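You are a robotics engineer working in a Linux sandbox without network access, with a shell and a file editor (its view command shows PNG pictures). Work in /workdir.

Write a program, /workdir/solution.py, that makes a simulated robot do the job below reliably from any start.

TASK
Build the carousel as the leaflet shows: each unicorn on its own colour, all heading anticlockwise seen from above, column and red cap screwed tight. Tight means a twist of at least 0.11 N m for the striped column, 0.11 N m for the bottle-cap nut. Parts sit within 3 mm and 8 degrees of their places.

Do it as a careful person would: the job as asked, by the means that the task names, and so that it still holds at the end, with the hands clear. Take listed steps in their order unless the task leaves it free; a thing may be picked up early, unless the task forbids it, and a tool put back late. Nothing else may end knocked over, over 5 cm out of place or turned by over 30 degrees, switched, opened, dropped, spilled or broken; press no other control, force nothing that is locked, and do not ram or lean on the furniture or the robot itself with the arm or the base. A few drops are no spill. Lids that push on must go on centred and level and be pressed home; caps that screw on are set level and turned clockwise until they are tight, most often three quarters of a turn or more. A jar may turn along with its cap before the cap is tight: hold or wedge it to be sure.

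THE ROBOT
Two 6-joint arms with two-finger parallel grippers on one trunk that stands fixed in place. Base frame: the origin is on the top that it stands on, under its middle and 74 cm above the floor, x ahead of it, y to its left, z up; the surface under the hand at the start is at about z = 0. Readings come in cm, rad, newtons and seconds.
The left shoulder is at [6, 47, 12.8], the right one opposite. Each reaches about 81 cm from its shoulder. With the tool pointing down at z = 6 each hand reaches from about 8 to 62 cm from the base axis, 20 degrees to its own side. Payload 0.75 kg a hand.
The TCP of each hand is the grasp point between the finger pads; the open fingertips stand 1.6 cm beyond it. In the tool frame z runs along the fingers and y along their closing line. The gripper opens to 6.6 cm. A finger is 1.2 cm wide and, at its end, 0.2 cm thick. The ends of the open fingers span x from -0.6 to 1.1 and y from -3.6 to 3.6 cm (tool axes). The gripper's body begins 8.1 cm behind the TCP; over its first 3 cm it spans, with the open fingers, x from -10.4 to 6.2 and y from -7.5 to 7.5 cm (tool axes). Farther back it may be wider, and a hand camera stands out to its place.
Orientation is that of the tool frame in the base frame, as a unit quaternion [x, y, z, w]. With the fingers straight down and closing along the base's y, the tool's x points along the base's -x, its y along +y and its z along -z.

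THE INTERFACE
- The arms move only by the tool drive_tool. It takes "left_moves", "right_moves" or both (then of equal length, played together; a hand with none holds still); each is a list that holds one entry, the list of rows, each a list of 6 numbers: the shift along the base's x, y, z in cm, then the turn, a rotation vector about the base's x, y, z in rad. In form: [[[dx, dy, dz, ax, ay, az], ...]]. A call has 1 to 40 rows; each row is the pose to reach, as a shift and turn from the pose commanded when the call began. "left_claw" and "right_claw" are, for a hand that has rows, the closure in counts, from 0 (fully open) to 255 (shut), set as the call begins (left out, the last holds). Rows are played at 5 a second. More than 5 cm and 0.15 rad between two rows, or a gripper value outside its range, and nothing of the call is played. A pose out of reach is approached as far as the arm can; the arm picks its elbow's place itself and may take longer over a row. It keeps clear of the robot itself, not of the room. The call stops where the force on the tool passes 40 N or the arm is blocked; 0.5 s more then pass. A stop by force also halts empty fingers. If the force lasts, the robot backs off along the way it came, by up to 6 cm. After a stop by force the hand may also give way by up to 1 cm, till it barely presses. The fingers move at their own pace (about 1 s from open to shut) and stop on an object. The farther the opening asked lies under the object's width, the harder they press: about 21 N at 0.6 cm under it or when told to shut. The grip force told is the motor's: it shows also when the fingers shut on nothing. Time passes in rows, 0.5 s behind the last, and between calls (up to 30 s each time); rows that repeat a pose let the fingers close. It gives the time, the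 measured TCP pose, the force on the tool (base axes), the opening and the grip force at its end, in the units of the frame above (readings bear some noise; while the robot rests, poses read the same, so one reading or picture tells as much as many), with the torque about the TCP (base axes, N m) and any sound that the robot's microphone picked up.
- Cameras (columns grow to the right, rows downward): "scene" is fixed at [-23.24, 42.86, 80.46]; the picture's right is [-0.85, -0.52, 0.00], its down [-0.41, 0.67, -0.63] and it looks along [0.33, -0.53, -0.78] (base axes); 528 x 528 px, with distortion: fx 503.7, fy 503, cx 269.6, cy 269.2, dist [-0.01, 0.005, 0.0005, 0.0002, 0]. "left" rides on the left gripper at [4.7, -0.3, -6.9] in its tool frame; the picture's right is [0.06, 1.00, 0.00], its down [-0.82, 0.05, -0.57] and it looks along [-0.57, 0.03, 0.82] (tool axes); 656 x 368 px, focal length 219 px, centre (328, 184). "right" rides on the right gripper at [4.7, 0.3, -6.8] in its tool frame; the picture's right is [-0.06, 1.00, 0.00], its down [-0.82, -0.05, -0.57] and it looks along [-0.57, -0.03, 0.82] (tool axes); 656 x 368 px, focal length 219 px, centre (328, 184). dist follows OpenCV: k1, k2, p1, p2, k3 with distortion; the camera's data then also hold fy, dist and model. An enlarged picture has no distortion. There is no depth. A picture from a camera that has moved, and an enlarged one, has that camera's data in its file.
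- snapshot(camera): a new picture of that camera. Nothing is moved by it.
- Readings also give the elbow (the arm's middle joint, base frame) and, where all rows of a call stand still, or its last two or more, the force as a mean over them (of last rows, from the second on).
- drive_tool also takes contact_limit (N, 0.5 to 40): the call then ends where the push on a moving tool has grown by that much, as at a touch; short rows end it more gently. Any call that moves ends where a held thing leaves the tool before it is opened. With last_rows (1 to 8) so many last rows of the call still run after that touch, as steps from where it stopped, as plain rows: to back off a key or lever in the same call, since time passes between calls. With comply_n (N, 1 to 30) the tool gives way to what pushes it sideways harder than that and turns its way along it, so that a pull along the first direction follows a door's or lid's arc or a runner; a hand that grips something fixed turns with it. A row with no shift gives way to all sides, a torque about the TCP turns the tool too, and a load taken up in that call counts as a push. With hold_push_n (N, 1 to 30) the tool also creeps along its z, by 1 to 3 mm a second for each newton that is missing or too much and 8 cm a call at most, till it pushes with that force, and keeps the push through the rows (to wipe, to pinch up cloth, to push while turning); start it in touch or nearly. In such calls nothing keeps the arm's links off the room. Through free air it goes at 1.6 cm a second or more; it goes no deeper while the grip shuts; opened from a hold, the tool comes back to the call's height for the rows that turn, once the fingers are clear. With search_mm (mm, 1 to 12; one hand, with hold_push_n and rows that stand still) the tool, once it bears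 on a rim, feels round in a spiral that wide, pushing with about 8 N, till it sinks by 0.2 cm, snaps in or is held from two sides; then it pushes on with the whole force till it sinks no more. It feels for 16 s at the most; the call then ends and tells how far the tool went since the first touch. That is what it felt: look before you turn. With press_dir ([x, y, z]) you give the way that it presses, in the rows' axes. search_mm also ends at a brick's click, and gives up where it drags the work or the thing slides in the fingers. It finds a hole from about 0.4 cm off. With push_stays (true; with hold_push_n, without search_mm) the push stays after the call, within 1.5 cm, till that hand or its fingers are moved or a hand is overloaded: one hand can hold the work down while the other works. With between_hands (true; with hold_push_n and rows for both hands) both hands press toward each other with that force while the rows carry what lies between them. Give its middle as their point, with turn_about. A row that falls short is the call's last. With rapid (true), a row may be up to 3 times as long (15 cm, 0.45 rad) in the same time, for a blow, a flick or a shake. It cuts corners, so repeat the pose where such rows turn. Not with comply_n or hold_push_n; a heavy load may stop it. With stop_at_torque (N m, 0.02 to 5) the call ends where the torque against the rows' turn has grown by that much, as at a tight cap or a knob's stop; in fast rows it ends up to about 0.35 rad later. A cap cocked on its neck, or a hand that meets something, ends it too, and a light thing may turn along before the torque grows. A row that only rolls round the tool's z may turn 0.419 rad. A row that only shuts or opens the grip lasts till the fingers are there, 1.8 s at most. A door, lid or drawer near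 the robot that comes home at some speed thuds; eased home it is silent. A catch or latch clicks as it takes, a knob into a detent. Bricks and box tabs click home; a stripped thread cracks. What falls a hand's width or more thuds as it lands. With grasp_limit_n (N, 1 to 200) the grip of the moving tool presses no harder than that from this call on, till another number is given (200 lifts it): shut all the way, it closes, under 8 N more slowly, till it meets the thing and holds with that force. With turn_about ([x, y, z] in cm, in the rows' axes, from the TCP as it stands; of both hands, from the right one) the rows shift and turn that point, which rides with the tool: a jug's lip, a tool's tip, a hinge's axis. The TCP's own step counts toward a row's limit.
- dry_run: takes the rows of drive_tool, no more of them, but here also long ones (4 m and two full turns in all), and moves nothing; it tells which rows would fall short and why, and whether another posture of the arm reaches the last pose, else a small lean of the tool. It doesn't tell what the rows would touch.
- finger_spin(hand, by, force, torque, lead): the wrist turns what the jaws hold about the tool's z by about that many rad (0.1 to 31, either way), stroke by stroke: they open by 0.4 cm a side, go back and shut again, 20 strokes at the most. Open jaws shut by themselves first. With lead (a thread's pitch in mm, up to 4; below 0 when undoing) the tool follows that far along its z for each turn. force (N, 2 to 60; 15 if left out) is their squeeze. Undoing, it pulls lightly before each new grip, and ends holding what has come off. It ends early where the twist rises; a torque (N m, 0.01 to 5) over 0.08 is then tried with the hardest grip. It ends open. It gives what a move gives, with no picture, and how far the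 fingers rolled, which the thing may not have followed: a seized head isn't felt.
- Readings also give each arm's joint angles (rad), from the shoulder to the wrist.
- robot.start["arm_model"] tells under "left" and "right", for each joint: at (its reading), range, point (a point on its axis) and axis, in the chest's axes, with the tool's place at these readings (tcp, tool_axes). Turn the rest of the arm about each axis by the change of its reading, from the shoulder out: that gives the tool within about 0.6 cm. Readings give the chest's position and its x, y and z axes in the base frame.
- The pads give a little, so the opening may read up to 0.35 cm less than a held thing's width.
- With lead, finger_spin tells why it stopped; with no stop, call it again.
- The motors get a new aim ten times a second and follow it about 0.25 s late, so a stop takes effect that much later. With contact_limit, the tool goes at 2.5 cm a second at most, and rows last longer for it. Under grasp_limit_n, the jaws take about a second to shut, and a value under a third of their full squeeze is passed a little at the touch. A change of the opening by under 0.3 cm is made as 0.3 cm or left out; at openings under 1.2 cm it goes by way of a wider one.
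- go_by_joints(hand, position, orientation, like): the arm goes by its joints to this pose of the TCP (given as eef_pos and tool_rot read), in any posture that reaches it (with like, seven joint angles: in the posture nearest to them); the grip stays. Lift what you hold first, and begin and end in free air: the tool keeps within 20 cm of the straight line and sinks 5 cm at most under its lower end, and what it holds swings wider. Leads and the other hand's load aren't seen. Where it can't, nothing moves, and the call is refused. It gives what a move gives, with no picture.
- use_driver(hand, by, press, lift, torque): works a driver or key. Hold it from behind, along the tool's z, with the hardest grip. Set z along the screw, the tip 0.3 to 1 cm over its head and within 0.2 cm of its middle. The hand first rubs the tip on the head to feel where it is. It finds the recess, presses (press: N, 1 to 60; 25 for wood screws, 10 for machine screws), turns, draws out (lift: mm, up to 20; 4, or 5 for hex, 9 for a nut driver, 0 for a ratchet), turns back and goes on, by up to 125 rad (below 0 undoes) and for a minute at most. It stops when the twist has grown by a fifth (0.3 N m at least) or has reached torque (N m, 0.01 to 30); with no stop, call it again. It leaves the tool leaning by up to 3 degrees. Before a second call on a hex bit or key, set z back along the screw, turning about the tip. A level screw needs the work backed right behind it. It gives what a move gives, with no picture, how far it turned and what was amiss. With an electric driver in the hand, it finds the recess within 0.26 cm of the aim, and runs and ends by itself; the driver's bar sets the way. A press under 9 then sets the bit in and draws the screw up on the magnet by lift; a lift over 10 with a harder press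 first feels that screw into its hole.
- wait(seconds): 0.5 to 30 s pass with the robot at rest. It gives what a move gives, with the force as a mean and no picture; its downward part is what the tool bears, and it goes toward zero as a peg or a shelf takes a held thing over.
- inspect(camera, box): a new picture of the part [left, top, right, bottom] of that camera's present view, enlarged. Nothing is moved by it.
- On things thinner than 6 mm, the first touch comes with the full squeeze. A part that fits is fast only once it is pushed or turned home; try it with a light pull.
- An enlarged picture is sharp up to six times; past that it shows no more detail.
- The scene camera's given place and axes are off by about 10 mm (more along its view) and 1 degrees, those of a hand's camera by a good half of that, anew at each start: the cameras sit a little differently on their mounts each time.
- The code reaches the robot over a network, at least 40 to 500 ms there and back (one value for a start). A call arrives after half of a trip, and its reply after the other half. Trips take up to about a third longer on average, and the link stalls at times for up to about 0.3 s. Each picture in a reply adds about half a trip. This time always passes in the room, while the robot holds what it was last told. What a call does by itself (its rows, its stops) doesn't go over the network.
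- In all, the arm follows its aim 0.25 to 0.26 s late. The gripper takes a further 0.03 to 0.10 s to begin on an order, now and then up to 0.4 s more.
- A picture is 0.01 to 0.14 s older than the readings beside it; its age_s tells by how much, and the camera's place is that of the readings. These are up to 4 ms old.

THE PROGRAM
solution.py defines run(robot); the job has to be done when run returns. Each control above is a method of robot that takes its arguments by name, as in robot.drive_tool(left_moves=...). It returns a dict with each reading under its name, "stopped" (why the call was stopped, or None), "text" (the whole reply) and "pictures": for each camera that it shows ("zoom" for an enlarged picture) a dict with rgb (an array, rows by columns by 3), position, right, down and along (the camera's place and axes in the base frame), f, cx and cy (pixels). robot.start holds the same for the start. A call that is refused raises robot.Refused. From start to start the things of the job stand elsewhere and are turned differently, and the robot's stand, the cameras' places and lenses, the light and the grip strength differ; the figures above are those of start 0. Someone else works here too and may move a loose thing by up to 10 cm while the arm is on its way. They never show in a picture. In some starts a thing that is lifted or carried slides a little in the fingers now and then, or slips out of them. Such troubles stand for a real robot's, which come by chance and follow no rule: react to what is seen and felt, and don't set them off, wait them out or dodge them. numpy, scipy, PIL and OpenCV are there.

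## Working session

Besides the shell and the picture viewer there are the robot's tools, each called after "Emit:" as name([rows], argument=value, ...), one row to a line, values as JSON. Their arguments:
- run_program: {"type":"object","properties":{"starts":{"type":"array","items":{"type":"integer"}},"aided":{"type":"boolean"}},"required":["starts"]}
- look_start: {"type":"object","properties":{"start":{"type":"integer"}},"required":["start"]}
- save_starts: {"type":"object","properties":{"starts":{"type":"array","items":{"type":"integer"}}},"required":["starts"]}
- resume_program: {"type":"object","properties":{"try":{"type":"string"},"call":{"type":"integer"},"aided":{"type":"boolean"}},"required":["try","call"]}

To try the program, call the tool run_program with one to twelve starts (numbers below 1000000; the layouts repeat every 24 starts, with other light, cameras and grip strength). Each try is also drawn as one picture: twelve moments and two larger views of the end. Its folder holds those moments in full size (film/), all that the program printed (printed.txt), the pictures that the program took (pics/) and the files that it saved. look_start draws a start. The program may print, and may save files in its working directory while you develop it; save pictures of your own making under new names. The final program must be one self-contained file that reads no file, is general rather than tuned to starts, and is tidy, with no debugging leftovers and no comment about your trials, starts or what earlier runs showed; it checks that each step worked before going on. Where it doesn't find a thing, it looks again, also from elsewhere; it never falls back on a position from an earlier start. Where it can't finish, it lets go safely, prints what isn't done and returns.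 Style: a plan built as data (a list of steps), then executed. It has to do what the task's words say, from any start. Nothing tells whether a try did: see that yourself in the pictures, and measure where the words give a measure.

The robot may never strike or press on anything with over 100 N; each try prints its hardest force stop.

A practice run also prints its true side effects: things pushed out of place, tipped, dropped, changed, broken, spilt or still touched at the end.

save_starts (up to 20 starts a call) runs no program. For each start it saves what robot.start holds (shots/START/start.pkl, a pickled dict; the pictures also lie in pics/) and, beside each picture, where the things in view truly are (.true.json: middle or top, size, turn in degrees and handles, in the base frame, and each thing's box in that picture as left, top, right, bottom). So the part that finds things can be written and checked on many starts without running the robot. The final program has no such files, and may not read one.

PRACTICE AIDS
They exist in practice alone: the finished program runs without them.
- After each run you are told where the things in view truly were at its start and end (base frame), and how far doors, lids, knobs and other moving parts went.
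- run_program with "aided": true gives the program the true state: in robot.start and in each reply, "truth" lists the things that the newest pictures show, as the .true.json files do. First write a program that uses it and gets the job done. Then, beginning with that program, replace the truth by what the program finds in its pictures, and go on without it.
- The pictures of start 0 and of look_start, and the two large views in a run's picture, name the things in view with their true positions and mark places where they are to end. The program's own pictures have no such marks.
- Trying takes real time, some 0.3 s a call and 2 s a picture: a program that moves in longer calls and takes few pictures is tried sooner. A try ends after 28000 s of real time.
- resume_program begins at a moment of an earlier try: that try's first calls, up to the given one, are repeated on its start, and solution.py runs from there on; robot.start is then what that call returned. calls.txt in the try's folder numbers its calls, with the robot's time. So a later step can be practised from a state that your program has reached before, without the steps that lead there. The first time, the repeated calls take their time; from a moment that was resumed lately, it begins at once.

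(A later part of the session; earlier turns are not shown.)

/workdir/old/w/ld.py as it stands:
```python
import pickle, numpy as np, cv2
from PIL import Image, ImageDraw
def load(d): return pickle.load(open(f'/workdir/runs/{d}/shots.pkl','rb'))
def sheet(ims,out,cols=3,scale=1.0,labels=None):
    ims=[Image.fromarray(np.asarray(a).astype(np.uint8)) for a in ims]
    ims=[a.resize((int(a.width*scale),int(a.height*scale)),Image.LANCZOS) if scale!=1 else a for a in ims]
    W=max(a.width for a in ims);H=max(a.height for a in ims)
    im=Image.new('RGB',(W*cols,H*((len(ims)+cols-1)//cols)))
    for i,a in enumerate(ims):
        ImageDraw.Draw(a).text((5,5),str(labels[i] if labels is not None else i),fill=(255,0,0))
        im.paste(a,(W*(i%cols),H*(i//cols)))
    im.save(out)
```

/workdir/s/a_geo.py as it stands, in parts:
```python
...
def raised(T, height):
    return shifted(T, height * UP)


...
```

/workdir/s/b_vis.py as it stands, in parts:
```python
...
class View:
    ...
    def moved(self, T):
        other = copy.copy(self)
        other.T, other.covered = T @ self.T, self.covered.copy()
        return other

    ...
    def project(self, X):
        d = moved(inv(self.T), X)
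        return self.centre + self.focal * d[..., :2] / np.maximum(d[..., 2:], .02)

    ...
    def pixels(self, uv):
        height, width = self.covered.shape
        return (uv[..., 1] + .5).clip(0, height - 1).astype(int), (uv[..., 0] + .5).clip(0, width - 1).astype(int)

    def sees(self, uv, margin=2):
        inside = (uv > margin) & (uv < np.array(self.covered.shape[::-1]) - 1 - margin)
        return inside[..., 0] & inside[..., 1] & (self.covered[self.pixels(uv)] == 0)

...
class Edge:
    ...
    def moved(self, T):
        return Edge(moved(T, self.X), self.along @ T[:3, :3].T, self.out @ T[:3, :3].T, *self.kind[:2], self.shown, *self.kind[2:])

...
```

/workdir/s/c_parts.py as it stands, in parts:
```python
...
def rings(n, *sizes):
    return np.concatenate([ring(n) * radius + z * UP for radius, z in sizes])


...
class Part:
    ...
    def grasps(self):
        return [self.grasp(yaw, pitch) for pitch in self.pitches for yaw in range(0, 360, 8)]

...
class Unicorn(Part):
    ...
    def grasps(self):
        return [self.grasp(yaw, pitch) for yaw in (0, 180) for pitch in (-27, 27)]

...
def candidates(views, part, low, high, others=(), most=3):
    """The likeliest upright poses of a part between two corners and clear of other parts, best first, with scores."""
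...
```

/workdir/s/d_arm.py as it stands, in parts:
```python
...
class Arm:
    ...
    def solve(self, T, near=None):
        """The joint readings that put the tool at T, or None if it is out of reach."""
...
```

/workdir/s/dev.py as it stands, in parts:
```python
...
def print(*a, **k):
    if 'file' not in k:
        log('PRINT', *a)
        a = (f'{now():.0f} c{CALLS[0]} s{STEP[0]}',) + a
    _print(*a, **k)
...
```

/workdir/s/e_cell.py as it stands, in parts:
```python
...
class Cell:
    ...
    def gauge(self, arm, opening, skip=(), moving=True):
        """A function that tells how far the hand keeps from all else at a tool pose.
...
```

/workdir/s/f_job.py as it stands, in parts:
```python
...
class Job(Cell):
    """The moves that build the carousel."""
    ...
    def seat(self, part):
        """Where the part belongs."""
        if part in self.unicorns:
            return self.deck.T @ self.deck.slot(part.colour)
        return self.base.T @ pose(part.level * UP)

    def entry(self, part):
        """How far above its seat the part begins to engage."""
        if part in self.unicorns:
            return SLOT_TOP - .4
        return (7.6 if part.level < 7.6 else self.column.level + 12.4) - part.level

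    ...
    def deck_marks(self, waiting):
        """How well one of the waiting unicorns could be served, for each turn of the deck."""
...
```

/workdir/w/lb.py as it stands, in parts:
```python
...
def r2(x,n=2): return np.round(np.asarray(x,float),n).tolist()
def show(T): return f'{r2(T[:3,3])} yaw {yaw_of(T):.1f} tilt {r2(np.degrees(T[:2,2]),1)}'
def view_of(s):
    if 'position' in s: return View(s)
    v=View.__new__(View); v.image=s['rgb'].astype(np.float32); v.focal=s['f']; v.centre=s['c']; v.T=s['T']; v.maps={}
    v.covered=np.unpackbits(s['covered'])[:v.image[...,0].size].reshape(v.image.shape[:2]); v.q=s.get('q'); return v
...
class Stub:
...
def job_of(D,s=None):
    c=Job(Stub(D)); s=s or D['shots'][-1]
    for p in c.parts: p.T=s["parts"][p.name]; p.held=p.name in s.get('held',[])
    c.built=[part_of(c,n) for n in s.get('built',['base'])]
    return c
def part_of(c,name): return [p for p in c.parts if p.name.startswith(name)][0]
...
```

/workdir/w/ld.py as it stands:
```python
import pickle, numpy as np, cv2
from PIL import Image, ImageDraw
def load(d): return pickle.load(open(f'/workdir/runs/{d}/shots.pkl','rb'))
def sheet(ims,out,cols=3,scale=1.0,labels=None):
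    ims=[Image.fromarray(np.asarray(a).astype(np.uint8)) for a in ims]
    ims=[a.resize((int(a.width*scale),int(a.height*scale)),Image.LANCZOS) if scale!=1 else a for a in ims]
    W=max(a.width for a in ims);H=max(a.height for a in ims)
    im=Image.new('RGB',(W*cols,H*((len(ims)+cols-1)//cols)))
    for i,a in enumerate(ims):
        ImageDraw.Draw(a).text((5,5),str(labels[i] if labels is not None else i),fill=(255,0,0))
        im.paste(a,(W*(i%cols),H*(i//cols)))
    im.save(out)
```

View /workdir/w/a.png

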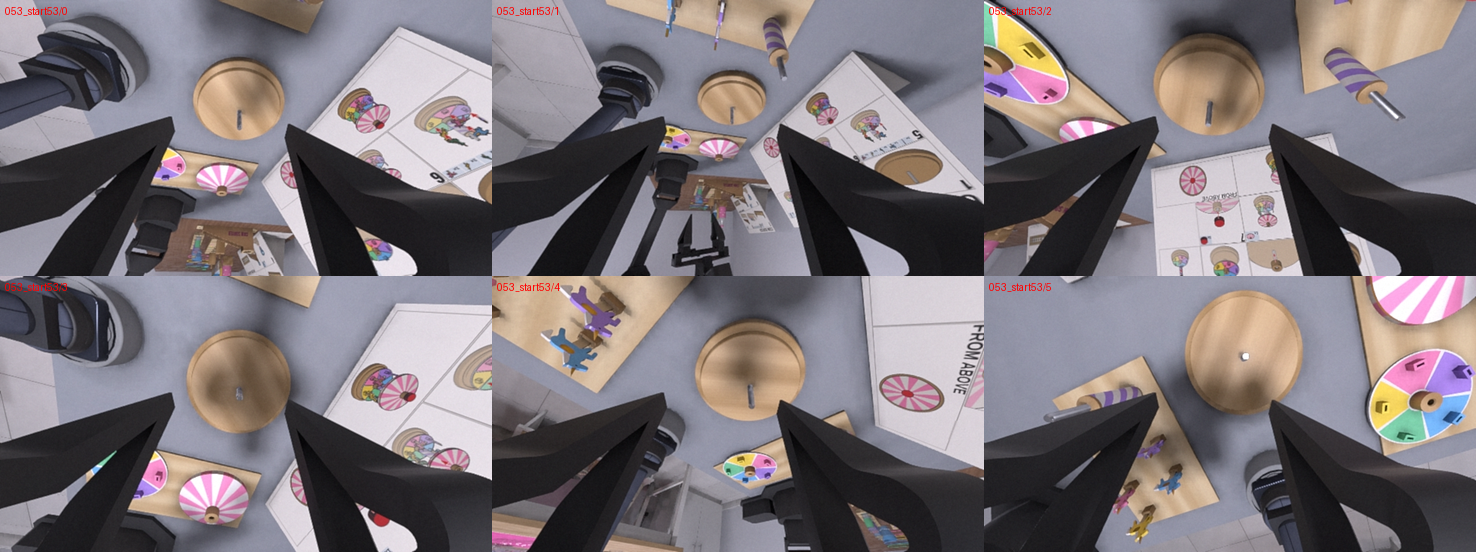

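```bash
cd /workdir/w; cat > t5.py <<'EOF'
exec(open('/workdir/w/lb.py').read())
for r in sys.argv[1:]:
    D=load(r)
    for side in ('left','right'):
        sh=[s for s in D['shots'] if s['side']==side]
        if not sh: continue
        s=sh[0]; v=view_of(s); c=Job(Stub(D))
        g=candidates([v],c.base,(8,-16,0),(32,16,0),most=2)
        T=g[0][1]
        out=[]
        for rr in (rings(60,(3,3),(5,3)),rings(60,(9.3,0),(10,0))):
            uv=v.project(moved(T,rr)); px=v.image[v.pixels(uv)][v.sees(uv)]
            m=np.median(px,axis=0); out.append(f'{r2(m,0)} hsv {r2(cv2.cvtColor(m.reshape(1,1,3),cv2.COLOR_RGB2HSV)[0,0])}')
        im=v.image[v.covered==0]; hsv=cv2.cvtColor(im.reshape(-1,1,3),cv2.COLOR_RGB2HSV)[:,0]
        g2=im[(hsv[:,1]<.32)&(hsv[:,2]>60)]
        print(r,side,f'{g[0][0]:.2f}',*out,'grey',r2(np.median(g2/g2.mean(1,keepdims=True),axis=0)))
EOF
python3 t5.py 053_start{48,49,50,51,52,53,54,55,56,57,58,59} 047_start{36,37,38,39,40,41,42,43,44,45,46,47} 2>&1 | cut -c1-220; sed -n 300,330p /workdir/s/c_parts.py
```

```text
053_start48 left 0.71 [218.0, 168.0, 122.0] hsv [29.22, 0.44, 218.0] [150.0, 141.0, 134.0] hsv [26.25, 0.11, 150.0] grey [1.04, 0.98, 0.98]
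053_start48 right 0.71 [192.0, 150.0, 112.0] hsv [29.06, 0.42, 191.5] [147.0, 140.0, 135.0] hsv [27.5, 0.08, 147.0] grey [1.02, 0.97, 1.01]
053_start49 left 0.71 [198.0, 157.0, 115.0] hsv [30.18, 0.42, 198.5] [151.0, 142.0, 141.0] hsv [6.0, 0.07, 151.0] grey [1.06, 0.99, 0.96]
053_start49 right 0.72 [194.0, 150.0, 107.0] hsv [29.83, 0.45, 193.5] [136.0, 128.0, 122.0] hsv [25.71, 0.1, 136.0] grey [1.04, 0.98, 0.99]
053_start50 left 0.75 [190.0, 158.0, 116.0] hsv [34.46, 0.39, 189.5] [131.0, 131.0, 128.0] hsv [60.0, 0.02, 131.0] grey [1.02, 1.0, 0.99]
053_start50 right 0.70 [194.0, 158.0, 116.0] hsv [31.74, 0.4, 194.0] [138.0, 133.0, 120.0] hsv [44.12, 0.12, 137.5] grey [1.0, 0.98, 1.02]
053_start51 left 0.66 [192.0, 161.0, 124.0] hsv [32.41, 0.36, 192.5] [126.0, 126.0, 120.0] hsv [70.0, 0.05, 126.5] grey [0.99, 0.99, 1.02]
053_start51 right 0.67 [188.0, 151.0, 112.0] hsv [30.79, 0.4, 188.0] [126.0, 124.0, 123.0] hsv [30.0, 0.02, 126.0] grey [1.0, 0.99, 1.01]
053_start52 left 0.60 [226.0, 181.0, 136.0] hsv [29.83, 0.4, 226.5] [160.0, 155.0, 156.0] hsv [346.67, 0.03, 159.5] grey [1.0, 0.97, 1.03]
053_start52 right 0.61 [185.0, 147.0, 110.0] hsv [29.6, 0.41, 185.0] [136.0, 132.0, 139.0] hsv [274.29, 0.05, 139.0] grey [1.0, 0.97, 1.03]
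053_start53 left 0.23 [203.0, 166.0, 132.0] hsv [28.73, 0.35, 203.0] [146.0, 145.0, 155.0] hsv [249.0, 0.06, 155.0] grey [0.97, 0.97, 1.06]
053_start54 left 0.69 [188.0, 148.0, 111.0] hsv [29.22, 0.41, 188.0] [134.0, 128.0, 127.0] hsv [8.57, 0.05, 134.0] grey [1.03, 0.98, 0.99]
053_start54 right 0.71 [181.0, 148.0, 110.0] hsv [31.69, 0.39, 181.0] [130.0, 130.0, 130.0] hsv [240.0, 0.01, 130.5] grey [0.98, 0.98, 1.04]
053_start55 left 0.61 [202.0, 158.0, 118.0] hsv [28.76, 0.42, 202.5] [145.0, 137.0, 140.0] hsv [337.5, 0.06, 145.0] grey [1.05, 0.97, 0.98]
053_start55 right 0.70 [227.0, 186.0, 139.0] hsv [32.05, 0.39, 227.0] [162.0, 160.0, 158.0] hsv [25.71, 0.02, 161.5] grey [0.99, 0.98, 1.03]
053_start56 left 0.71 [200.0, 164.0, 116.0] hsv [34.08, 0.42, 200.5] [143.0, 143.0, 134.0] hsv [60.0, 0.06, 143.0] grey [1.02, 1.0, 0.98]
053_start56 right 0.75 [182.0, 145.0, 105.0] hsv [30.97, 0.42, 182.5] [133.0, 126.0, 118.0] hsv [33.1, 0.11, 133.0] grey [1.01, 0.98, 1.0]
053_start57 left 0.75 [191.0, 155.0, 114.0] hsv [31.95, 0.4, 191.0] [140.0, 138.0, 132.0] hsv [45.0, 0.06, 140.5] grey [1.0, 0.99, 1.01]
053_start57 right 0.72 [224.0, 176.0, 132.0] hsv [29.35, 0.41, 223.5] [164.0, 156.0, 158.0] hsv [340.0, 0.05, 164.5] grey [1.02, 0.97, 1.01]
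053_start58 left 0.73 [184.0, 152.0, 112.0] hsv [33.52, 0.39, 184.5] [133.0, 135.0, 136.0] hsv [200.0, 0.02, 136.0] grey [0.98, 0.99, 1.03]
053_start58 right 0.75 [180.0, 144.0, 104.0] hsv [31.39, 0.42, 180.0] [126.0, 122.0, 112.0] hsv [45.0, 0.11, 126.0] grey [1.01, 0.98, 1.01]
053_start59 left 0.67 [226.0, 193.0, 147.0] hsv [34.72, 0.35, 226.5] [159.0, 162.0, 158.0] hsv [111.43, 0.02, 162.0] grey [0.99, 0.99, 1.02]
053_start59 right 0.72 [208.0, 174.0, 131.0] hsv [33.9, 0.37, 208.0] [162.0, 166.0, 161.0] hsv [109.09, 0.03, 166.5] grey [0.96, 0.99, 1.05]
047_start36 left 0.68 [211.0, 168.0, 125.0] hsv [30.35, 0.41, 211.0] [148.0, 142.0, 132.0] hsv [37.06, 0.11, 148.5] grey [1.03, 0.98, 0.99]
047_start36 right 0.68 [166.0, 136.0, 104.0] hsv [30.48, 0.38, 166.5] [118.0, 118.0, 122.0] hsv [240.0, 0.04, 122.5] grey [0.98, 0.98, 1.04]
Traceback (most recent call last):
  File "/workdir/w/t5.py", line 3, in <module>
    D=load(r)
  File "/workdir/w/ld.py", line 3, in load
    def load(d): return pickle.load(open(f'/workdir/runs/{d}/shots.pkl','rb'))
                                    ~~~~^^^^^^^^^^^^^^^^^^^^^^^^^^^^^^^^^^^^^
FileNotFoundError: [Errno 2] No such file or directory: '/workdir/runs/047_start37/shots.pkl'
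            uv, wanted = view.project(places[:, None] + moved(turn, points)), paint[0] != '!'
            sees, match = view.sees(uv), view.paint(paint, spread * wanted)[view.pixels(uv)]
            score *= np.minimum((match * sees).sum(1) / np.maximum(sees.sum(1), 1) / expected, 1.05)
            shown.append(sees.mean(1))
        weight = (np.min(shown, axis=0) > .3) * np.mean(shown, axis=0) ** 2
        total += score * weight
        count += weight
    return total / (count + .4)


def candidates(views, part, low, high, others=(), most=3):
    """The likeliest upright poses of a part between two corners and clear of other parts, best first, with scores."""
    step = np.clip(part.size / 14, .3, 1.)
    places = np.stack(np.meshgrid(*[np.arange(a, b + .01, step) for a, b in zip(low, high)]), -1).reshape(-1, 3)
    points, paint, _ = part.spots[0]
    if not part.broad:
        middle = places + points.mean(0) * UP
        places = places[sum(view.paint(paint, 6)[view.pixels(view.project(middle))] for view in views) > .3]
    for other in others:
        places = places[other.distance(moved(inv(other.T), places + .3 * UP)) > .8]
    if not len(places):
        return []
    scores = np.array([paint_scores(views, part, places, yawed(turn)) for turn in part.turns])
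    found = []
    while len(found) < most and scores.max() > .08:
        turn, k = np.unravel_index(scores.argmax(), scores.shape)
        found.append((scores[turn, k], yawed(part.turns[turn], places[k])))
        scores[:, norm(places - places[k]) < part.size / 2] = 0
    return found
```

```bash
cd /workdir/runs; for s in 48 49 50 51 52 54 55 56 57 58 59; do echo "--- $s"; grep -E "PRINT|STOPPED|wring|FAILED|REFUSED|make_way|set_down|in_slot False" 053_start$s/log.txt | grep -v "wall\|is built" | cut -c1-200; done
```

```text
--- 48
420 c184 STOPPED left ['carry_out', 'carry_out', 'screw', 'spin', 'command'] stopped in row 4 (left hand): the torque grew by the amount asked; the commanded pose is now the measured one F [0.4, 3.7, 
433 c195 wring 0.21
972 c446 STOPPED right ['carry_out', 'carry_out', 'screw', 'spin', 'command'] stopped in row 16 (right hand): the torque grew by the amount asked; the commanded pose is now the measured one F [-2.1, -
990 c460 wring 0.59
--- 49
434 c187 STOPPED left ['carry_out', 'carry_out', 'screw', 'spin', 'command'] stopped in row 3 (left hand): the torque grew by the amount asked; the commanded pose is now the measured one F [1.1, -0.3,
450 c200 wring 0.21
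1046 c514 STOPPED left ['carry_out', 'carry_out', 'screw', 'spin', 'command'] stopped in row 16 (left hand): the torque grew by the amount asked; the commanded pose is now the measured one F [-2.3, 8.
1064 c527 wring 0.31
--- 50
500 c207 STOPPED left ['carry_out', 'carry_out', 'screw', 'spin', 'command'] stopped in row 4 (left hand): the torque grew by the amount asked; the commanded pose is now the measured one F [-3.3, 11.2
525 c228 wring 0.24
1096 c487 STOPPED right ['carry_out', 'carry_out', 'screw', 'spin', 'command'] stopped in row 9 (right hand): the torque grew by the amount asked; the commanded pose is now the measured one F [0.2, 1.
1126 c512 wring 0.22
--- 51
398 c184 STOPPED left ['carry_out', 'carry_out', 'screw', 'spin', 'command'] stopped in row 3 (left hand): the torque grew by the amount asked; the commanded pose is now the measured one F [3.3, -10.8
414 c200 wring 0.22
974 c455 STOPPED right ['carry_out', 'carry_out', 'screw', 'spin', 'command'] stopped in row 16 (right hand): the torque grew by the amount asked; the commanded pose is now the measured one F [-1.4, -
988 c466 wring 0.21
--- 52
504 c199 STOPPED left ['carry_out', 'carry_out', 'screw', 'spin', 'command'] stopped in row 8 (left hand): the torque grew by the amount asked; the commanded pose is now the measured one F [-0.4, 3.1,
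526 c216 wring 0.22
857 c346 in_slot False
941 c379 make_way 
941 c379 PRINT Trouble: no hand can get at the blue unicorn.
1117 c454 refit FAILED the cap is not where it was 7x[#124 sh 0.00 sup 0 d [0.0, 0.0, 0.0] [0.0, -0.0, 0.0]]
1117 c454 take FAILED the cap is not where it was 
1117 c454 PRINT Trouble: the cap is not where it was.
1294 c526 STOPPED right ['carry_out', 'carry_out', 'screw', 'spin', 'command'] stopped in row 16 (right hand): the torque grew by the amount asked; the commanded pose is now the measured one F [1.5, 9
1315 c540 wring 0.28
--- 54
434 c191 STOPPED left ['carry_out', 'carry_out', 'screw', 'spin', 'command'] stopped in row 3 (left hand): the torque grew by the amount asked; the commanded pose is now the measured one F [0.2, -4.3,
448 c202 wring 0.22
1011 c453 STOPPED right ['carry_out', 'carry_out', 'screw', 'spin', 'command'] stopped in row 15 (right hand): the torque grew by the amount asked; the commanded pose is now the measured one F [-3.6, 
1027 c464 wring 0.3
--- 55
544 c221 STOPPED left ['carry_out', 'carry_out', 'screw', 'spin', 'command'] stopped in row 4 (left hand): the torque grew by the amount asked; the commanded pose is now the measured one F [3.4, -12.1
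560 c232 wring 0.24
1232 c504 STOPPED right ['carry_out', 'carry_out', 'screw', 'spin', 'command'] stopped in row 3 (right hand): the torque grew by the amount asked; the commanded pose is now the measured one F [-1.9, -
1250 c517 wring 0.49
--- 56
511 c215 STOPPED left ['carry_out', 'carry_out', 'screw', 'spin', 'command'] stopped in row 5 (left hand): the torque grew by the amount asked; the commanded pose is now the measured one F [-2.5, 15.6
526 c228 wring 0.21
811 c351 fit_seated FAILED the carousel is not where it was 
811 c351 check_seat FAILED the carousel is not where it was 
811 c351 PRINT Trouble: the carousel is not where it was.
1101 c484 STOPPED right ['carry_out', 'carry_out', 'screw', 'spin', 'command'] stopped in row 9 (right hand): the torque grew by the amount asked; the commanded pose is now the measured one F [-0.3, -
1118 c500 wring 0.22
--- 57
436 c189 STOPPED left ['carry_out', 'carry_out', 'screw', 'spin', 'command'] stopped in row 4 (left hand): the torque grew by the amount asked; the commanded pose is now the measured one F [3.9, -13.7
451 c201 wring 0.22
995 c445 STOPPED right ['carry_out', 'carry_out', 'screw', 'spin', 'command'] stopped in row 20 (right hand): the torque grew by the amount asked; the commanded pose is now the measured one F [0.8, 3.
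1034 c478 wring 0.08
1041 c480 STOPPED right ['carry_out', 'carry_out', 'screw', 'spin', 'command'] stopped in row 15 (right hand): the torque grew by the amount asked; the commanded pose is now the measured one F [-0.6, 
1061 c496 wring 0.24
--- 58
466 c211 STOPPED left ['carry_out', 'carry_out', 'screw', 'spin', 'command'] stopped in row 5 (left hand): the torque grew by the amount asked; the commanded pose is now the measured one F [-1.0, 5.6,
477 c222 wring 0.2
647 c299 refit FAILED the pink unicorn is not where it was 7x[#76 sh 0.12 sup 15 d [-0.29, 0.11, -0.01] [-0.1, -0.1, 1.1]]
647 c299 take FAILED the pink unicorn is not where it was 
647 c299 PRINT Trouble: the pink unicorn is not where it was.
801 c371 make_way 
1059 c534 STOPPED right ['carry_out', 'carry_out', 'screw', 'spin', 'command'] stopped in row 16 (right hand): the torque grew by the amount asked; the commanded pose is now the measured one F [-0.1, 
1078 c550 wring 0.22
--- 59
391 c185 STOPPED left ['carry_out', 'carry_out', 'screw', 'spin', 'command'] stopped in row 4 (left hand): the torque grew by the amount asked; the commanded pose is now the measured one F [-0.2, 4.5,
402 c196 wring 0.22
649 c308 measure FAILED the carousel is not where it was 
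649 c308 in_slot FAILED the carousel is not where it was 
649 c308 insert FAILED the carousel is not where it was 
649 c308 PRINT Trouble: the carousel is not where it was.
967 c459 STOPPED right ['carry_out', 'carry_out', 'screw', 'spin', 'command'] stopped in row 14 (right hand): the torque grew by the amount asked; the commanded pose is now the measured one F [-3.3, -
992 c479 wring 0.27
```

```bash
cd /workdir/runs; ls 053_start48; sed -n '/== cap screwed/,$p' 053_start48/log.txt | cut -c1-230; sed -n 445,462p 053_start48/calls.txt | cut -c1-300
```

```text
calls.txt
film
film.png
log.txt
pics
printed.txt
shots.pkl
solution.py
881 c407 == cap screwed tight
884 c409 refit cap 1x[#107 sh 0.97 sup 61 d [0.13, 0.37, 0.38] [-0.0, 0.0, 0.0]]
888 c411 settle n1 [0.12, 0.1, -0.2] [0.2, -0.2, 0.2]
888 c412 refit cap 1x[#108 sh 0.92 sup 63 d [-0.02, -0.01, -0.07] [0.0, 0.0, -0.0]]
892 c414 settle n2 [0.04, -0.04, 0.2] [-0.1, -0.0, -0.0]
894 c415 take right cap grip [0.31, -0.0, 2.18] [-0.0, -0.0, -1.0] F [0.4, 5.4, 0.0] M [-0.16, -0.05, 0.02] open 2.86
904 c418 relax F [2.7, 12.4, 22.6] M [-0.25, -0.1, 0.06] open 2.86 [16.82, -3.42, 20.69]
905 c419 spin False 2.78 push 15.00
910 c422 refit cap 1x[#109 sh 0.97 sup 65 d [0.17, -0.05, -0.02] [0.0, -0.0, 0.0]]
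914 c424 settle n2 [0.1, -0.1, -0.1] [-0.2, -0.1, 0.1]
916 c425 regrip [16.97, -3.16, 18.5] yaw -0.0 tilt [-0.1, 0.1] 
928 c428 relax F [3.1, 11.3, 24.5] M [-0.24, 0.1, 0.04] open 2.93 [16.81, -3.42, 20.19]
929 c429 spin False 2.78 push 15.00
934 c432 refit cap 1x[#110 sh 0.94 sup 64 d [0.2, -0.08, 0.01] [0.0, -0.0, -0.0]]
936 c433 settle n1 [0.06, 0.04, 0.13] [0.2, -0.2, 0.3]
938 c434 regrip [16.96, -3.11, 18.38] yaw -0.0 tilt [0.1, -0.1] 
949 c437 relax F [3.6, 11.9, 24.4] M [-0.4, 0.01, 0.06] open 2.92 [16.83, -3.31, 20.23]
950 c438 spin False 2.78 push 15.00
955 c441 refit cap 1x[#111 sh 0.95 sup 64 d [0.16, -0.04, 0.11] [-0.0, -0.0, 0.0]]
957 c442 settle n1 [-0.03, 0.03, 0.08] [0.2, -0.2, 0.3]
958 c443 regrip [16.96, -3.11, 18.27] yaw -0.0 tilt [0.0, -0.0] 
972 c446 STOPPED right ['carry_out', 'carry_out', 'screw', 'spin', 'command'] stopped in row 16 (right hand): the torque grew by the amount asked; the commanded pose is now the measured one F [-2.1, -7.0, 0.1] M [0.4, -0.21, -0.27
972 c447 relax F [0.5, 2.4, 0.3] M [-0.07, 0.08, 0.0] open 2.92 [16.77, -3.23, 20.06]
973 c448 spin True 2.61 push 15.00
978 c451 refit cap 1x[#112 sh 0.93 sup 63 d [0.22, -0.14, 0.11] [0.0, -0.0, -0.0]]
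980 c452 settle n1 [-0.07, 0.07, -0.09] [0.1, 0.1, 0.1]
982 c453 regrip [16.91, -3.13, 18.23] yaw -0.0 tilt [-0.2, 0.1] 
988 c459 relax F [3.7, 5.3, 17.7] M [-0.25, 0.01, 0.66] open 2.9 [16.83, -3.37, 19.96]
990 c460 wring 0.59
1003 c466 search canopy 1 [0.79, 0.83] [16.65, -3.33, 13.28] yaw 0.0 tilt [-0.2, 0.1] 
1006 c467 watch [12.2, 5.6, 24.2] [0.26, -0.51, -0.82]
1006 c468 register True 1x[#114 sh 0.77 sup 121 d [0.07, -0.05, -0.06] [0.3, -0.1, 0.0]]
1006 c468 fit_seated 0.83 [0.04, 0.04, 0.02] [-1.2, -0.4, -0.0]
1006 c468 check_seat cap 1x[#114 sh 0.83 sup 53 d [0.04, 0.04, 0.02] [-1.2, -0.4, -0.0]] [16.7, -3.38, 18.02] yaw -150.0 tilt [-0.3, -0.2]  base 
1006 c468 == hands clear
1010 c469 PRINT The carousel is built.
1010 c469 PRINT wall 4227
445 967.5 s drive_tool
446 971.5 s drive_tool
447 972.3 s go_by_joints
448 973.4 s drive_tool
449 974.8 s drive_tool
450 978.2 s drive_tool
451 978.4 s inspect
452 979.9 s drive_tool
453 982.1 s drive_tool
454 983.4 s drive_tool
455 984.4 s drive_tool
456 985.5 s drive_tool
457 986.5 s drive_tool
458 987.5 s drive_tool
459 988.5 s drive_tool
460 989.6 s drive_tool
461 991.0 s drive_tool
462 992.9 s drive_tool
```

```bash
cd /workdir/runs; awk '$1>=800 && $1<=1000' 053_start52/log.txt | cut -c1-210
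```

```text
804 c324 refit pink unicorn 4x[#83 sh 0.74 sup 108 d [-0.35, 0.21, 0.3] [0.1, 1.1, 0.8]]
810 c326 settle n1 [-0.09, -0.09, 0.12] [-0.3, 0.1, 0.0]
810 c327 refit pink unicorn 1x[#84 sh 0.75 sup 124 d [0.0, 0.04, 0.07] [0.2, -0.2, -0.0]]
812 c328 settle n1 [0.06, -0.09, 0.05] [-0.2, 0.1, 0.0]
814 c329 take left pink unicorn grip [-1.45, -0.0, 4.54] [0.45, -0.0, -0.89] F [0.2, -4.5, -0.8] M [0.23, 0.0, 0.04] open 0.21
824 c332 settle n1 [-0.1, 0.1, 0.16] [-0.2, 0.2, 0.3]
832 c333 watch [4.2, -12.8, 14.6] [0.59, 0.65, -0.49]
832 c334 register True 3x[#85 sh 0.73 sup 104 d [-0.4, 0.15, -0.33] [-0.3, 0.7, 2.0]]
832 c335 register True 1x[#86 sh 0.87 sup 234 d [0.67, -0.68, -0.39] [-1.5, -0.4, -1.4]]
832 c335 measure 12x[#85,86 sh 0.45 sup 91 d [0.14, -0.01, 0.0] [-0.0, 1.2, 0.1]] off [1.02, 0.14, 2.85] [0.9, -1.1, -1.7]
837 c336 settle n1 [-0.05, -0.1, -0.06] [-0.1, -0.1, -0.3]
837 c337 register True 1x[#87 sh 0.85 sup 128 d [-0.01, 0.01, 0.07] [-0.1, 0.6, -0.1]]
837 c338 register True 1x[#88 sh 0.86 sup 233 d [0.66, -0.68, -0.44] [-1.4, -1.0, -1.3]]
837 c338 measure 12x[#87,88 sh 0.51 sup 110 d [-0.19, 0.0, 0.1] [-0.1, -0.9, 0.0]] off [-0.07, -0.24, 1.51] [-0.8, -0.3, -0.3]
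852 c343 settle n5 [0.12, -0.11, 0.01] [-0.2, -0.1, 0.1] q [1.51, 0.72, 0.92, -0.31, 1.84, -0.64]
852 c343 line_up 
857 c344 press_to True to -0.29 at -0.08 F [-1.0, 12.5, -4.4] M [-0.37, 0.08, -0.04] open 0.21
857 c345 register True 1x[#89 sh 0.83 sup 129 d [-0.07, -0.05, 0.07] [-0.4, -0.9, 0.1]]
857 c346 register True 4x[#90 sh 0.91 sup 240 d [0.27, -0.29, -0.14] [-1.7, -2.2, -1.8]]
857 c346 measure 12x[#89,90 sh 0.40 sup 77 d [-0.08, 0.0, -0.08] [-0.2, 1.6, 0.1]] off [-0.39, -0.38, -0.07] [-4.9, 4.3, -0.3]
857 c346 in_slot False
862 c348 register True 1x[#91 sh 0.89 sup 121 d [0.14, 0.37, -0.08] [0.2, 1.0, -3.8]]
862 c349 register True 1x[#92 sh 0.89 sup 241 d [0.67, -0.61, -0.43] [-1.1, -1.0, -1.3]]
862 c349 measure 12x[#91,92 sh 0.49 sup 104 d [0.06, -0.01, 0.05] [-0.1, -1.9, 0.1]] off [-0.07, 0.01, 2.41] [2.4, -1.2, 3.6]
867 c350 settle n1 [-0.04, 0.03, -0.1] [0.2, 0.0, -0.0]
867 c351 register True 1x[#93 sh 0.89 sup 134 d [0.05, 0.02, 0.06] [-0.1, 0.3, 0.0]]
867 c352 register True 1x[#94 sh 0.89 sup 243 d [0.61, -0.64, -0.48] [-1.0, -1.3, -1.3]]
867 c352 measure 12x[#93,94 sh 0.45 sup 94 d [0.08, -0.01, -0.04] [-0.1, 1.0, 0.2]] off [-0.04, 0.05, 1.73] [1.0, -0.9, 0.0]
871 c353 settle n1 [-0.1, -0.06, -0.09] [-0.1, -0.2, -0.1]
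871 c353 line_up 
876 c354 press_to True to -0.29 at 0.32 F [0.7, -14.9, 3.1] M [0.31, 0.01, 0.12] open 0.21
876 c355 register True 1x[#95 sh 0.90 sup 138 d [0.16, 0.11, 0.02] [0.0, -0.0, -1.8]]
876 c356 register True 1x[#96 sh 0.87 sup 227 d [0.62, -0.62, -0.5] [-1.1, -1.3, -1.4]]
876 c356 measure 12x[#95,96 sh 0.40 sup 80 d [0.03, -0.01, 0.1] [-0.0, 0.8, 0.2]] off [-0.07, -0.07, 0.22] [0.5, -0.4, 1.7]
876 c356 in_slot True
876 c356 insert [-0.07, -0.07, 0.22] [0.5, -0.4, 1.7] F [0.7, -14.9, 3.1] M [0.31, 0.01, 0.12] open 0.21
887 c358 turn_deck deck [20.12, -1.82, 4.4] yaw 142.3 tilt [0.3, 0.3] h 0.22 F [0.7, -6.6, 0.4] M [0.16, 0.05, 0.05] open 0.21
900 c362 watch [7.3, -8.6, 18.2] [0.5, 0.58, -0.64]
900 c363 register True 1x[#97 sh 0.84 sup 211 d [0.46, -0.56, -0.42] [-1.0, -1.2, -1.3]]
900 c363 fit_seated 0.19 [0.02, -0.02, -0.01] [1.3, 1.9, -0.1]
910 c365 watch [11.3, 9.6, 13.6] [0.39, -0.77, -0.5]
910 c366 register True 5x[#98 sh 0.80 sup 193 d [-0.25, 0.42, 0.4] [1.1, 0.5, 1.6]]
910 c366 fit_seated 0.74 [0.03, -0.01, 0.04] [5.1, 0.4, -1.0]
910 c366 check_seat pink unicorn 1x[#98 sh 0.74 sup 197 d [0.03, -0.01, 0.04] [5.1, 0.4, -1.0]] [15.89, 1.47, 4.79] yaw -127.4 tilt [-0.4, 0.2]  base 
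910 c366 == fifth unicorn on its colour
910 c366 choose -9.0 None None
920 c369 refit pink unicorn 7x[#99 sh 0.62 sup 123 d [-0.65, 0.12, 0.03] [2.1, 2.0, -1.1]]
925 c371 settle n1 [-0.07, 0.04, 0.09] [-0.1, -0.3, -0.3]
925 c372 refit pink unicorn 7x[#100 sh 0.64 sup 122 d [0.23, -0.16, 0.03] [0.9, 0.4, 1.1]]
928 c373 settle n1 [0.08, 0.11, -0.03] [0.2, 0.0, 0.1]
930 c374 take left pink unicorn grip [2.13, 0.0, 4.5] [-0.45, -0.0, -0.89] F [0.2, -1.6, 0.6] M [0.2, 0.07, -0.09] open 0.21
930 c374 turn_deck deck [20.35, -1.93, 4.43] yaw 142.6 tilt [-0.4, 0.2] h 0.12 F [0.2, -1.6, 0.6] M [0.2, 0.07, -0.09] open 0.21
941 c379 search deck 1 [0.72, 0.31] [19.98, -1.87, 4.35] yaw 142.2 tilt [-0.0, -0.2] 
941 c379 make_way 
941 c379 choose -9.0 None None
941 c379 PRINT Trouble: no hand can get at the blue unicorn.
941 c379 == recover
951 c385 search deck 1 [0.78, 0.35] [19.99, -1.83, 4.35] yaw 142.2 tilt [-0.1, -0.2] 
955 c387 search blue unicorn 1 [0.4, 0.1] [6.8, 15.65, 0.44] yaw -92.7 tilt [-0.6, 0.0] 
960 c389 search blue unicorn 2 [0.18, 0.23] [6.92, 18.41, 0.26] yaw -93.5 tilt [-0.7, -0.0] 
968 c391 search blue unicorn 3 [0.61, 0.3] [6.78, 15.82, 0.41] yaw -92.5 tilt [-0.4, -0.3] 
968 c391 choose 0.1 left blue unicorn
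976 c393 refit blue unicorn 1x[#106 sh 0.76 sup 107 d [-0.06, 0.04, 0.27] [-0.3, 0.4, -0.1]]
981 c395 settle n1 [0.05, -0.15, 0.06] [-0.4, -0.0, 0.3]
981 c396 refit blue unicorn 7x[#107 sh 0.71 sup 107 d [-0.23, 0.09, 0.04] [-0.9, 0.2, -0.2]]
984 c397 settle n1 [-0.03, 0.11, 0.11] [0.0, -0.0, 0.1]
985 c398 take left blue unicorn grip [-1.66, 0.0, 4.53] [0.45, 0.0, -0.89] F [-0.1, 5.4, 0.2] M [-0.33, -0.05, -0.06] open 0.21
```

```bash
cd /workdir/w; cat > st.py <<'EOF'
exec(open('/workdir/w/lb.py').read())
def state_job(D,call):
    st=pickle.loads(pickle.dumps(D['states'][call])); c=Job(Stub(D)); by={p.name:p for p in c.parts}
    for k,T in st['parts'].items(): by[k].T=T
    c.built=[by[k] for k in st['built']]
    for a,d in zip(c.arms,st['arms']):
        a.flaws,a.lens.T,a.tint,a.load,a.grip=d['flaws'],d['lens'],d['tint'],d['load'] and by[d['load']],d['grip']
        a.clears_itself=lambda T:True
        if a.load: a.load.held=True
    return c
EOF
cat > t6.py <<'EOF'
exec(open('/workdir/w/st.py').read())
D=load('053_start52'); print(sorted(D['states']))
c=state_job(D,366); p=part_of(c,'blue'); print(show(p.T),show(c.deck.T))
arm=c.arms[0]
def detail():
    room=c.gauge(arm,p.width+1.6,[p],False); room2=c.gauge(arm,p.width+1.2,[p],False)
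    for g in p.grasps():
        T=p.T@g; q=arm.solve(T); tool=c.seat(p)@g; q2=arm.solve(raised(tool,c.entry(p)+1.5))
        print(r2(g[:3,3]),r2(g[:3,2]),r2(g[:3,1]),f'{room(T):.2f} {room(raised(T,3)):.2f}',q is not None and r2(q,1),q is not None and arm.solve(raised(T,7),q) is not None,'|',f'{room2(tool):.2f}',q2 is not None and r2(q2))
detail()
print([ (k,round(v,1)) for k,v in c.deck_marks([p]).items()])
s=D['shots'][106]; c=job_of(D,s); 
for a in c.arms: a.flaws=[x for x in D['shots'] if x['side']==a.side][-1]['flaws']
p=part_of(c,'blue'); arm=c.arms[0]; print(show(p.T),show(c.deck.T)); detail()
EOF
python3 t6.py; sed -n 140,300p /workdir/s/c_parts.py
```

```text
[0, 46, 72, 100, 129, 152, 224, 260, 290, 321, 366, 379, 419, 448, 454, 487, 548]
[6.55, 15.07, 0.55] yaw -93.3 tilt [-0.8, 0.8] [20.35, -1.93, 4.43] yaw 142.6 tilt [-0.4, 0.2]
[0.68, 0.0, 4.65] [-0.45, 0.0, -0.89] [0.0, 1.0, 0.0] 0.00 0.00 [1.6, 0.4, 1.8, -0.1, 1.4, -0.0] True | 0.95 [1.12, 0.34, 1.55, 0.26, 0.82, 2.53]
[-0.05, 0.0, 4.97] [0.45, 0.0, -0.89] [0.0, 1.0, 0.0] 4.00 4.00 False False | 0.69 False
[-0.68, 0.0, 4.65] [0.45, -0.0, -0.89] [-0.0, -1.0, 0.0] 4.00 4.00 False False | 0.33 False
[0.05, -0.0, 4.97] [-0.45, 0.0, -0.89] [-0.0, -1.0, 0.0] 0.30 0.45 False False | 0.95 [1.13, 0.35, 1.52, 0.25, 0.84, -0.59]
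[(-90, np.float64(-3.0)), (-75, np.float64(-2.9)), (-60, np.float64(-2.9)), (-45, np.float64(-3.1)), (-30, np.float64(-4.4)), (-15, -9.1), (0, -9.0), (15, -9.1), (30, -9.2), (45, np.float64(-3.5)), (60, np.float64(-2.7)), (75, np.float64(-2.7)), (90, np.float64(-2.8))]
[6.78, 15.82, 0.41] yaw -92.5 tilt [-0.4, -0.3] [19.99, -1.83, 4.35] yaw 142.2 tilt [-0.1, -0.2]
[0.68, 0.0, 4.65] [-0.45, 0.0, -0.89] [0.0, 1.0, 0.0] 0.22 0.22 [1.6, 0.3, 1.8, -0.1, 1.4, -0.0] True | 0.95 [1.12, 0.34, 1.55, 0.26, 0.83, 2.53]
[-0.05, 0.0, 4.97] [0.45, 0.0, -0.89] [0.0, 1.0, 0.0] 4.00 4.00 [1.5, -0.2, 2.5, 0.1, 0.3, -0.1] True | 0.69 False
[-0.68, 0.0, 4.65] [0.45, -0.0, -0.89] [-0.0, -1.0, 0.0] 4.00 4.00 False False | 0.33 False
[0.05, -0.0, 4.97] [-0.45, 0.0, -0.89] [-0.0, -1.0, 0.0] 0.44 0.64 False False | 0.95 [1.13, 0.35, 1.52, 0.25, 0.85, -0.59]
    spots = [(np.array([r * bearing(72 * k + a) + FLOOR * UP for r in (2.8, 5.9) for a in (-22, 22)]), colour, 1)
             for k, colour in enumerate(COLOURS)]

    @staticmethod
    def slot(colour):
        """Where the unicorn of that colour stands on the deck."""
        return yawed(72 * COLOURS.index(colour)) @ yawed(90, (SLOT_RADIUS, 0, .4))

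    def edges(self, eye):
        edges = [circle(7, FLOOR, 70, 'white', '!white', weight=.3).facing(eye, -1),
                 circle(7, 0, 70, 'grey', weight=.3).facing(eye, 1, .3), circle(1.4, 2, 40, 'wood'), *bore_outline(2)]
        half = np.pi / 5 - .037
        for k, colour in enumerate(COLOURS):
            middle, u, v = 2 * np.pi * k / 5, bearing(72 * k), bearing(72 * k + 90)
            mouth = u * SLOT_RADIUS + SLOT_TOP * UP
            edges.append(circle(6.8, FLOOR, 20, colour, '!' + colour, arc=(middle - .93 * half, middle + .93 * half)))
            for sign in (-1, 1):
                spoke = bearing(np.degrees(middle + sign * half))
                edges.append(line(2 * spoke + FLOOR * UP, 6.5 * spoke + FLOOR * UP, 14, sign * np.cross(UP, spoke),
                                  colour, '!' + colour))
                for out, along, n in ((.172 * u, .38 * v, 8), (.476 * v, .12 * u, 3)):
                    side = mouth + sign * out
                    edges.append(line(side - along, side + along, n, sign * unit(out), 'any', colour, darker=1))
                for out, along, n in ((.495 * u, .7 * v, 10), (.8 * v, .42 * u, 6)):
                    side = mouth + sign * out
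                    edges.append(line(side - along, side + along, n, sign * unit(out), colour, colour,
                                      darker=-1).facing(eye, 1, .2))
        return edges


class Column(Part):
    name, solids, level = 'column', [(1.25, 0, 8.5), (STUD, 8.5, 12.4)], 6.5
    width, hold, thread = 2.5, (.25, 0, 7), .5
    side = np.outer(np.linspace(.8, 6.5, 13), UP)
    spots = [(side, 'purple', .6), (side, '!purple', .3), (rings(8, (.9, 8.5)), 'wood', .9),
             (rings(10, (2.4, 8.5)), '!purple', .85)]

    def edges(self, eye):
        return [circle(1.235, 8.5, 40, 'wood'), circle(1.235, 0, 40, 'wood', weight=.5).facing(eye, 1, .05),
                *flanks(1.255, .6, 8, eye, 40, 'purple white'), *stud_outline(8.5, 12.4, eye)]


class Canopy(Part):
    name, level = 'canopy', 13.27
    width, hold, pitches, feel, bite = 2.7, (.35, 1, 4.15), [15, 25], [(0, -2.7)], 2.2
    solids = [(7.2, 0, .96), (5.2, .96, 1.7), (3.2, 1.7, 2.5), (1.348, 2.5, 4.8)]
    roof = np.r_[rings(17, (3.5, 2.4)), rings(23, (6.3, 1.3))]
    spots = [(roof, 'pink', .6), (roof, '!pink', .35), (roof, 'pink white', 1), (rings(6, (.95, 4.8)), 'wood ribs', .9),
             (rings(14, (8.3, .5)), '!pink', 1)]

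    def edges(self, eye):
        apex, slope = 3.7 * UP, .381
        rim, distance = circle(7.2, .96, 120, 'pink white', '!pink'), max(norm(eye[:2]), 1e-6)
        rim.shown &= slope * rim.out @ eye + eye[2] > apex[2]
        edges = [rim, circle(7.2, 0, 90, 'pink white', '!pink').facing(eye, 1, .3), *flanks(7.2, .05, .7, eye, 14, 'pink white', '!pink'),
                 circle(1.348, 4.8, 40, 'wood'), circle(1.348, 3.19, 30, 'wood', 'pink white', weight=.5).facing(eye),
                 *flanks(1.348, 3.4, 4.7, eye, 6, 'wood', '!wood'), *bore_outline(4.8)]
        cosine = (apex[2] - eye[2]) / slope / distance
        for sign in (-1, 1) if abs(cosine) < .9 else ():
            u = bearing(np.degrees(np.arctan2(eye[1], eye[0]) + sign * np.arccos(cosine)))
            edges.append(line(apex + 1.6 * (u - slope * UP), apex + 7 * (u - slope * UP), 24, unit(slope * u + UP), 'pink white', '!pink'))
        return edges


class Cap(Part):
    name, solids, level, lean = 'cap', [(1.5, 0, 1.4)], 18.07, .3
    width, hold, pitches, thread, bite = 3, (.3, 1, .95), [0, 15, 30, 37], .4, .22
    spots = [(rings(4, (.4, 1.4), (1.1, 1.4)), 'red', 1), (rings(10, (2.6, .7)), '!red', .9)]

    def edges(self, eye):
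        return [rounded_rim(1.47, 1.4, .1, eye, 50, 'ribs', '!red'), circle(1.5, 0, 50, 'ribs', '!red').facing(eye),
                *flanks(1.5, .1, 1.2, eye, 12, 'ribs', '!red')]


class Unicorn(Part):
    """A flat figure on a stick, heading along its x."""
    turns, width, hold, asides = range(0, 360, 15), .35, (.35, .8, 4.1), [4.5, -4.5]
    flat, play = True, ((.3, .03, .3), (.008, .06, .008))
    feel, bite = [(0, -.15), (.3, -.2), (-.3, -.25), (.3, -.3), (0, -.35), (0, -1.1)], .6
    # Runs of its rim: paint, half the thickness, corners (x, z).
    rim = [('wood', .145, [(-.45, 3.3), (-.45, .14), (-.3, 0), (.3, 0), (.45, .14)]),
           ('coat', .2, [(.45, 3.32), (.71, 2.28), (.91, 2.18), (1.11, 2.29), (1.03, 3.3), (1.48, 3.16), (1.39, 2.42),
                         (1.58, 2.26), (1.79, 2.37), (1.92, 3.38), (1.4, 3.74), (1.49, 4.03), (1.42, 4.63), (1.58, 5.13),
                         (2.21, 4.95), (2.43, 5.12), (2.42, 5.41)]),
           ('horn', .145, [(1.73, 5.94), (2.06, 7.11)]),
           ('coat', .2, [(1.42, 6.13), (1.15, 6.12), (.93, 6.53)]),
           ('grey', .155, [(.91, 6.2), (.68, 6.08)]),
           ('coat', .2, [(-.06, 4.94), (-1.12, 4.83)]),
           ('grey', .155, [(-1.47, 4.69), (-2.21, 4.59), (-2.4, 4.34), (-2.28, 3.33), (-2.1, 3.33), (-1.82, 4.08)]),
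           ('coat', .2, [(-1.68, 4.17), (-1.65, 3.87), (-1.54, 3.49), (-2.14, 2.4), (-1.99, 2.19), (-1.75, 2.21),
                         (-1.09, 3.32)])]
    solids = [(.45, 0, 3.3), (.8, 2.2, 4.8, -1.6, 0), (.8, 3.3, 5.5), (.8, 2.2, 7.1, 1.6, 0)]

    def __init__(self, colour):
        super().__init__()
        self.colour, self.name = colour, f'{colour} unicorn'
        self.corners = np.array([(x, 0, z) for _, _, run in self.rim for x, z in run])
        self.sides = [(colour if paint == 'coat' else paint, half) for paint, half, run in self.rim for _ in run]
        self.skin = np.concatenate([self.corners + [0, y, 0] for y in (-.2, .2)])
        figure = np.ones((500, 500), np.uint8)
        cv2.fillPoly(figure, [np.round(self.corners[:, ::2] * 40 + [250, 100]).astype(np.int32)], 0)
        self.outside = (cv2.distanceTransform(figure, cv2.DIST_L2, 5) - cv2.distanceTransform(1 - figure, cv2.DIST_L2, 5)) / 40
        body = [(-1.3, 4.2), (-.9, 3.7), (0, 3.6), (.9, 3.8), (1, 4.5), (1.2, 5.3), (1.9, 5.4), (-1.8, 2.6), (1.6, 2.9)]
        self.spots = [(np.array([(x, 0, z) for x, z in body]), colour, 1),
                      (np.array([(x, y, 6) for x in (-1.5, 0) for y in (-1.3, 1.3)] + [(-3.4, 0, 4), (3.4, 0, 4)]),
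                       '!' + colour, .7),
                      (np.array([(1.7, 0, 6.2), (1.85, 0, 6.6)]), 'gold', .8)]

    def grasps(self):
        return [self.grasp(yaw, pitch) for yaw in (0, 180) for pitch in (-27, 27)]

    def off_rim(self, X):
        cell = X[..., ::2] * 40 + [250, 100]
        within = cell.clip(0, 499)
        return self.outside[within[..., 1].astype(int), within[..., 0].astype(int)] + norm(cell - within) / 40

    def distance(self, X):
        return np.hypot(self.off_rim(X).clip(0), (np.abs(X[:, 1]) - .2).clip(0))

    def hides(self, X, eye, shrink=0.):
        way = unit(eye - X)
        drift = np.where(np.abs(way[:, 1]) < 1e-4, 1e-4, way[:, 1])
        half = np.abs(X[:, 1]) - .005 if shrink == OWN_SHRINK else .2
        enter, leave = np.sort([(-half - X[:, 1]) / drift, (half - X[:, 1]) / drift], axis=0).clip(0, norm(X) + 7)
        rays = X + way * np.linspace(enter, leave, 24)[..., None]
        return (leave > enter) & (self.off_rim(rays) < .05 - shrink).any(0)

    def edges(self, eye):
        near = np.array([0, np.sign(eye[1]) or 1, 0])
        ends = np.roll(self.corners, -1, 0)
        outs = unit(np.cross([0, 1, 0], ends - self.corners))
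        seen = ((eye - self.corners) * outs).sum(1) > 0
        edges = []
        for k, (a, b, out, (paint, half)) in enumerate(zip(self.corners, ends, outs, self.sides)):
            half *= SQUASH if self.held else 1
            paints = (paint, '!' + paint if paint == self.colour else 'any')
            a, b, n = .95 * a + .05 * b, .05 * a + .95 * b, int(norm(b - a) / .12) + 2
            if seen[k]:
                edges.append(line(a - half * near, b - half * near, n, -near, *paints))
            if seen[k] != (abs(eye[1]) > half):
                edges.append(line(a + half * near, b + half * near, n, near if seen[k] else out, *paints))
            corner, before = self.corners[k], self.sides[k - 1][0]
            if seen[k] and seen[k - 1] and before != paint:
                edges.append(line(corner - .08 * near, corner + .08 * near, 3, unit(a - b), paint, before))
        return edges


class Trunk(Part):
    name, solids = 'trunk', [(5.7, 0, 8), (3.3, 8, 56), (8.5, 0, 16, 4, 47), (8.5, 0, 16, 4, -47)]


# ---------------------------------------------------------------- finding parts

def paint_scores(views, part, places, turn):
    """How much the pictures look like the part at each of these places, from 0 to 1."""
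    total, count = np.zeros(len(places)), np.zeros(len(places))
    for view in views:
        score, shown = np.ones(len(places)), []
        spread = int(round(.2 * view.focal / max(view.T[2, 3], 12)))
        for points, paint, expected in part.spots:
            uv, wanted = view.project(places[:, None] + moved(turn, points)), paint[0] != '!'
```

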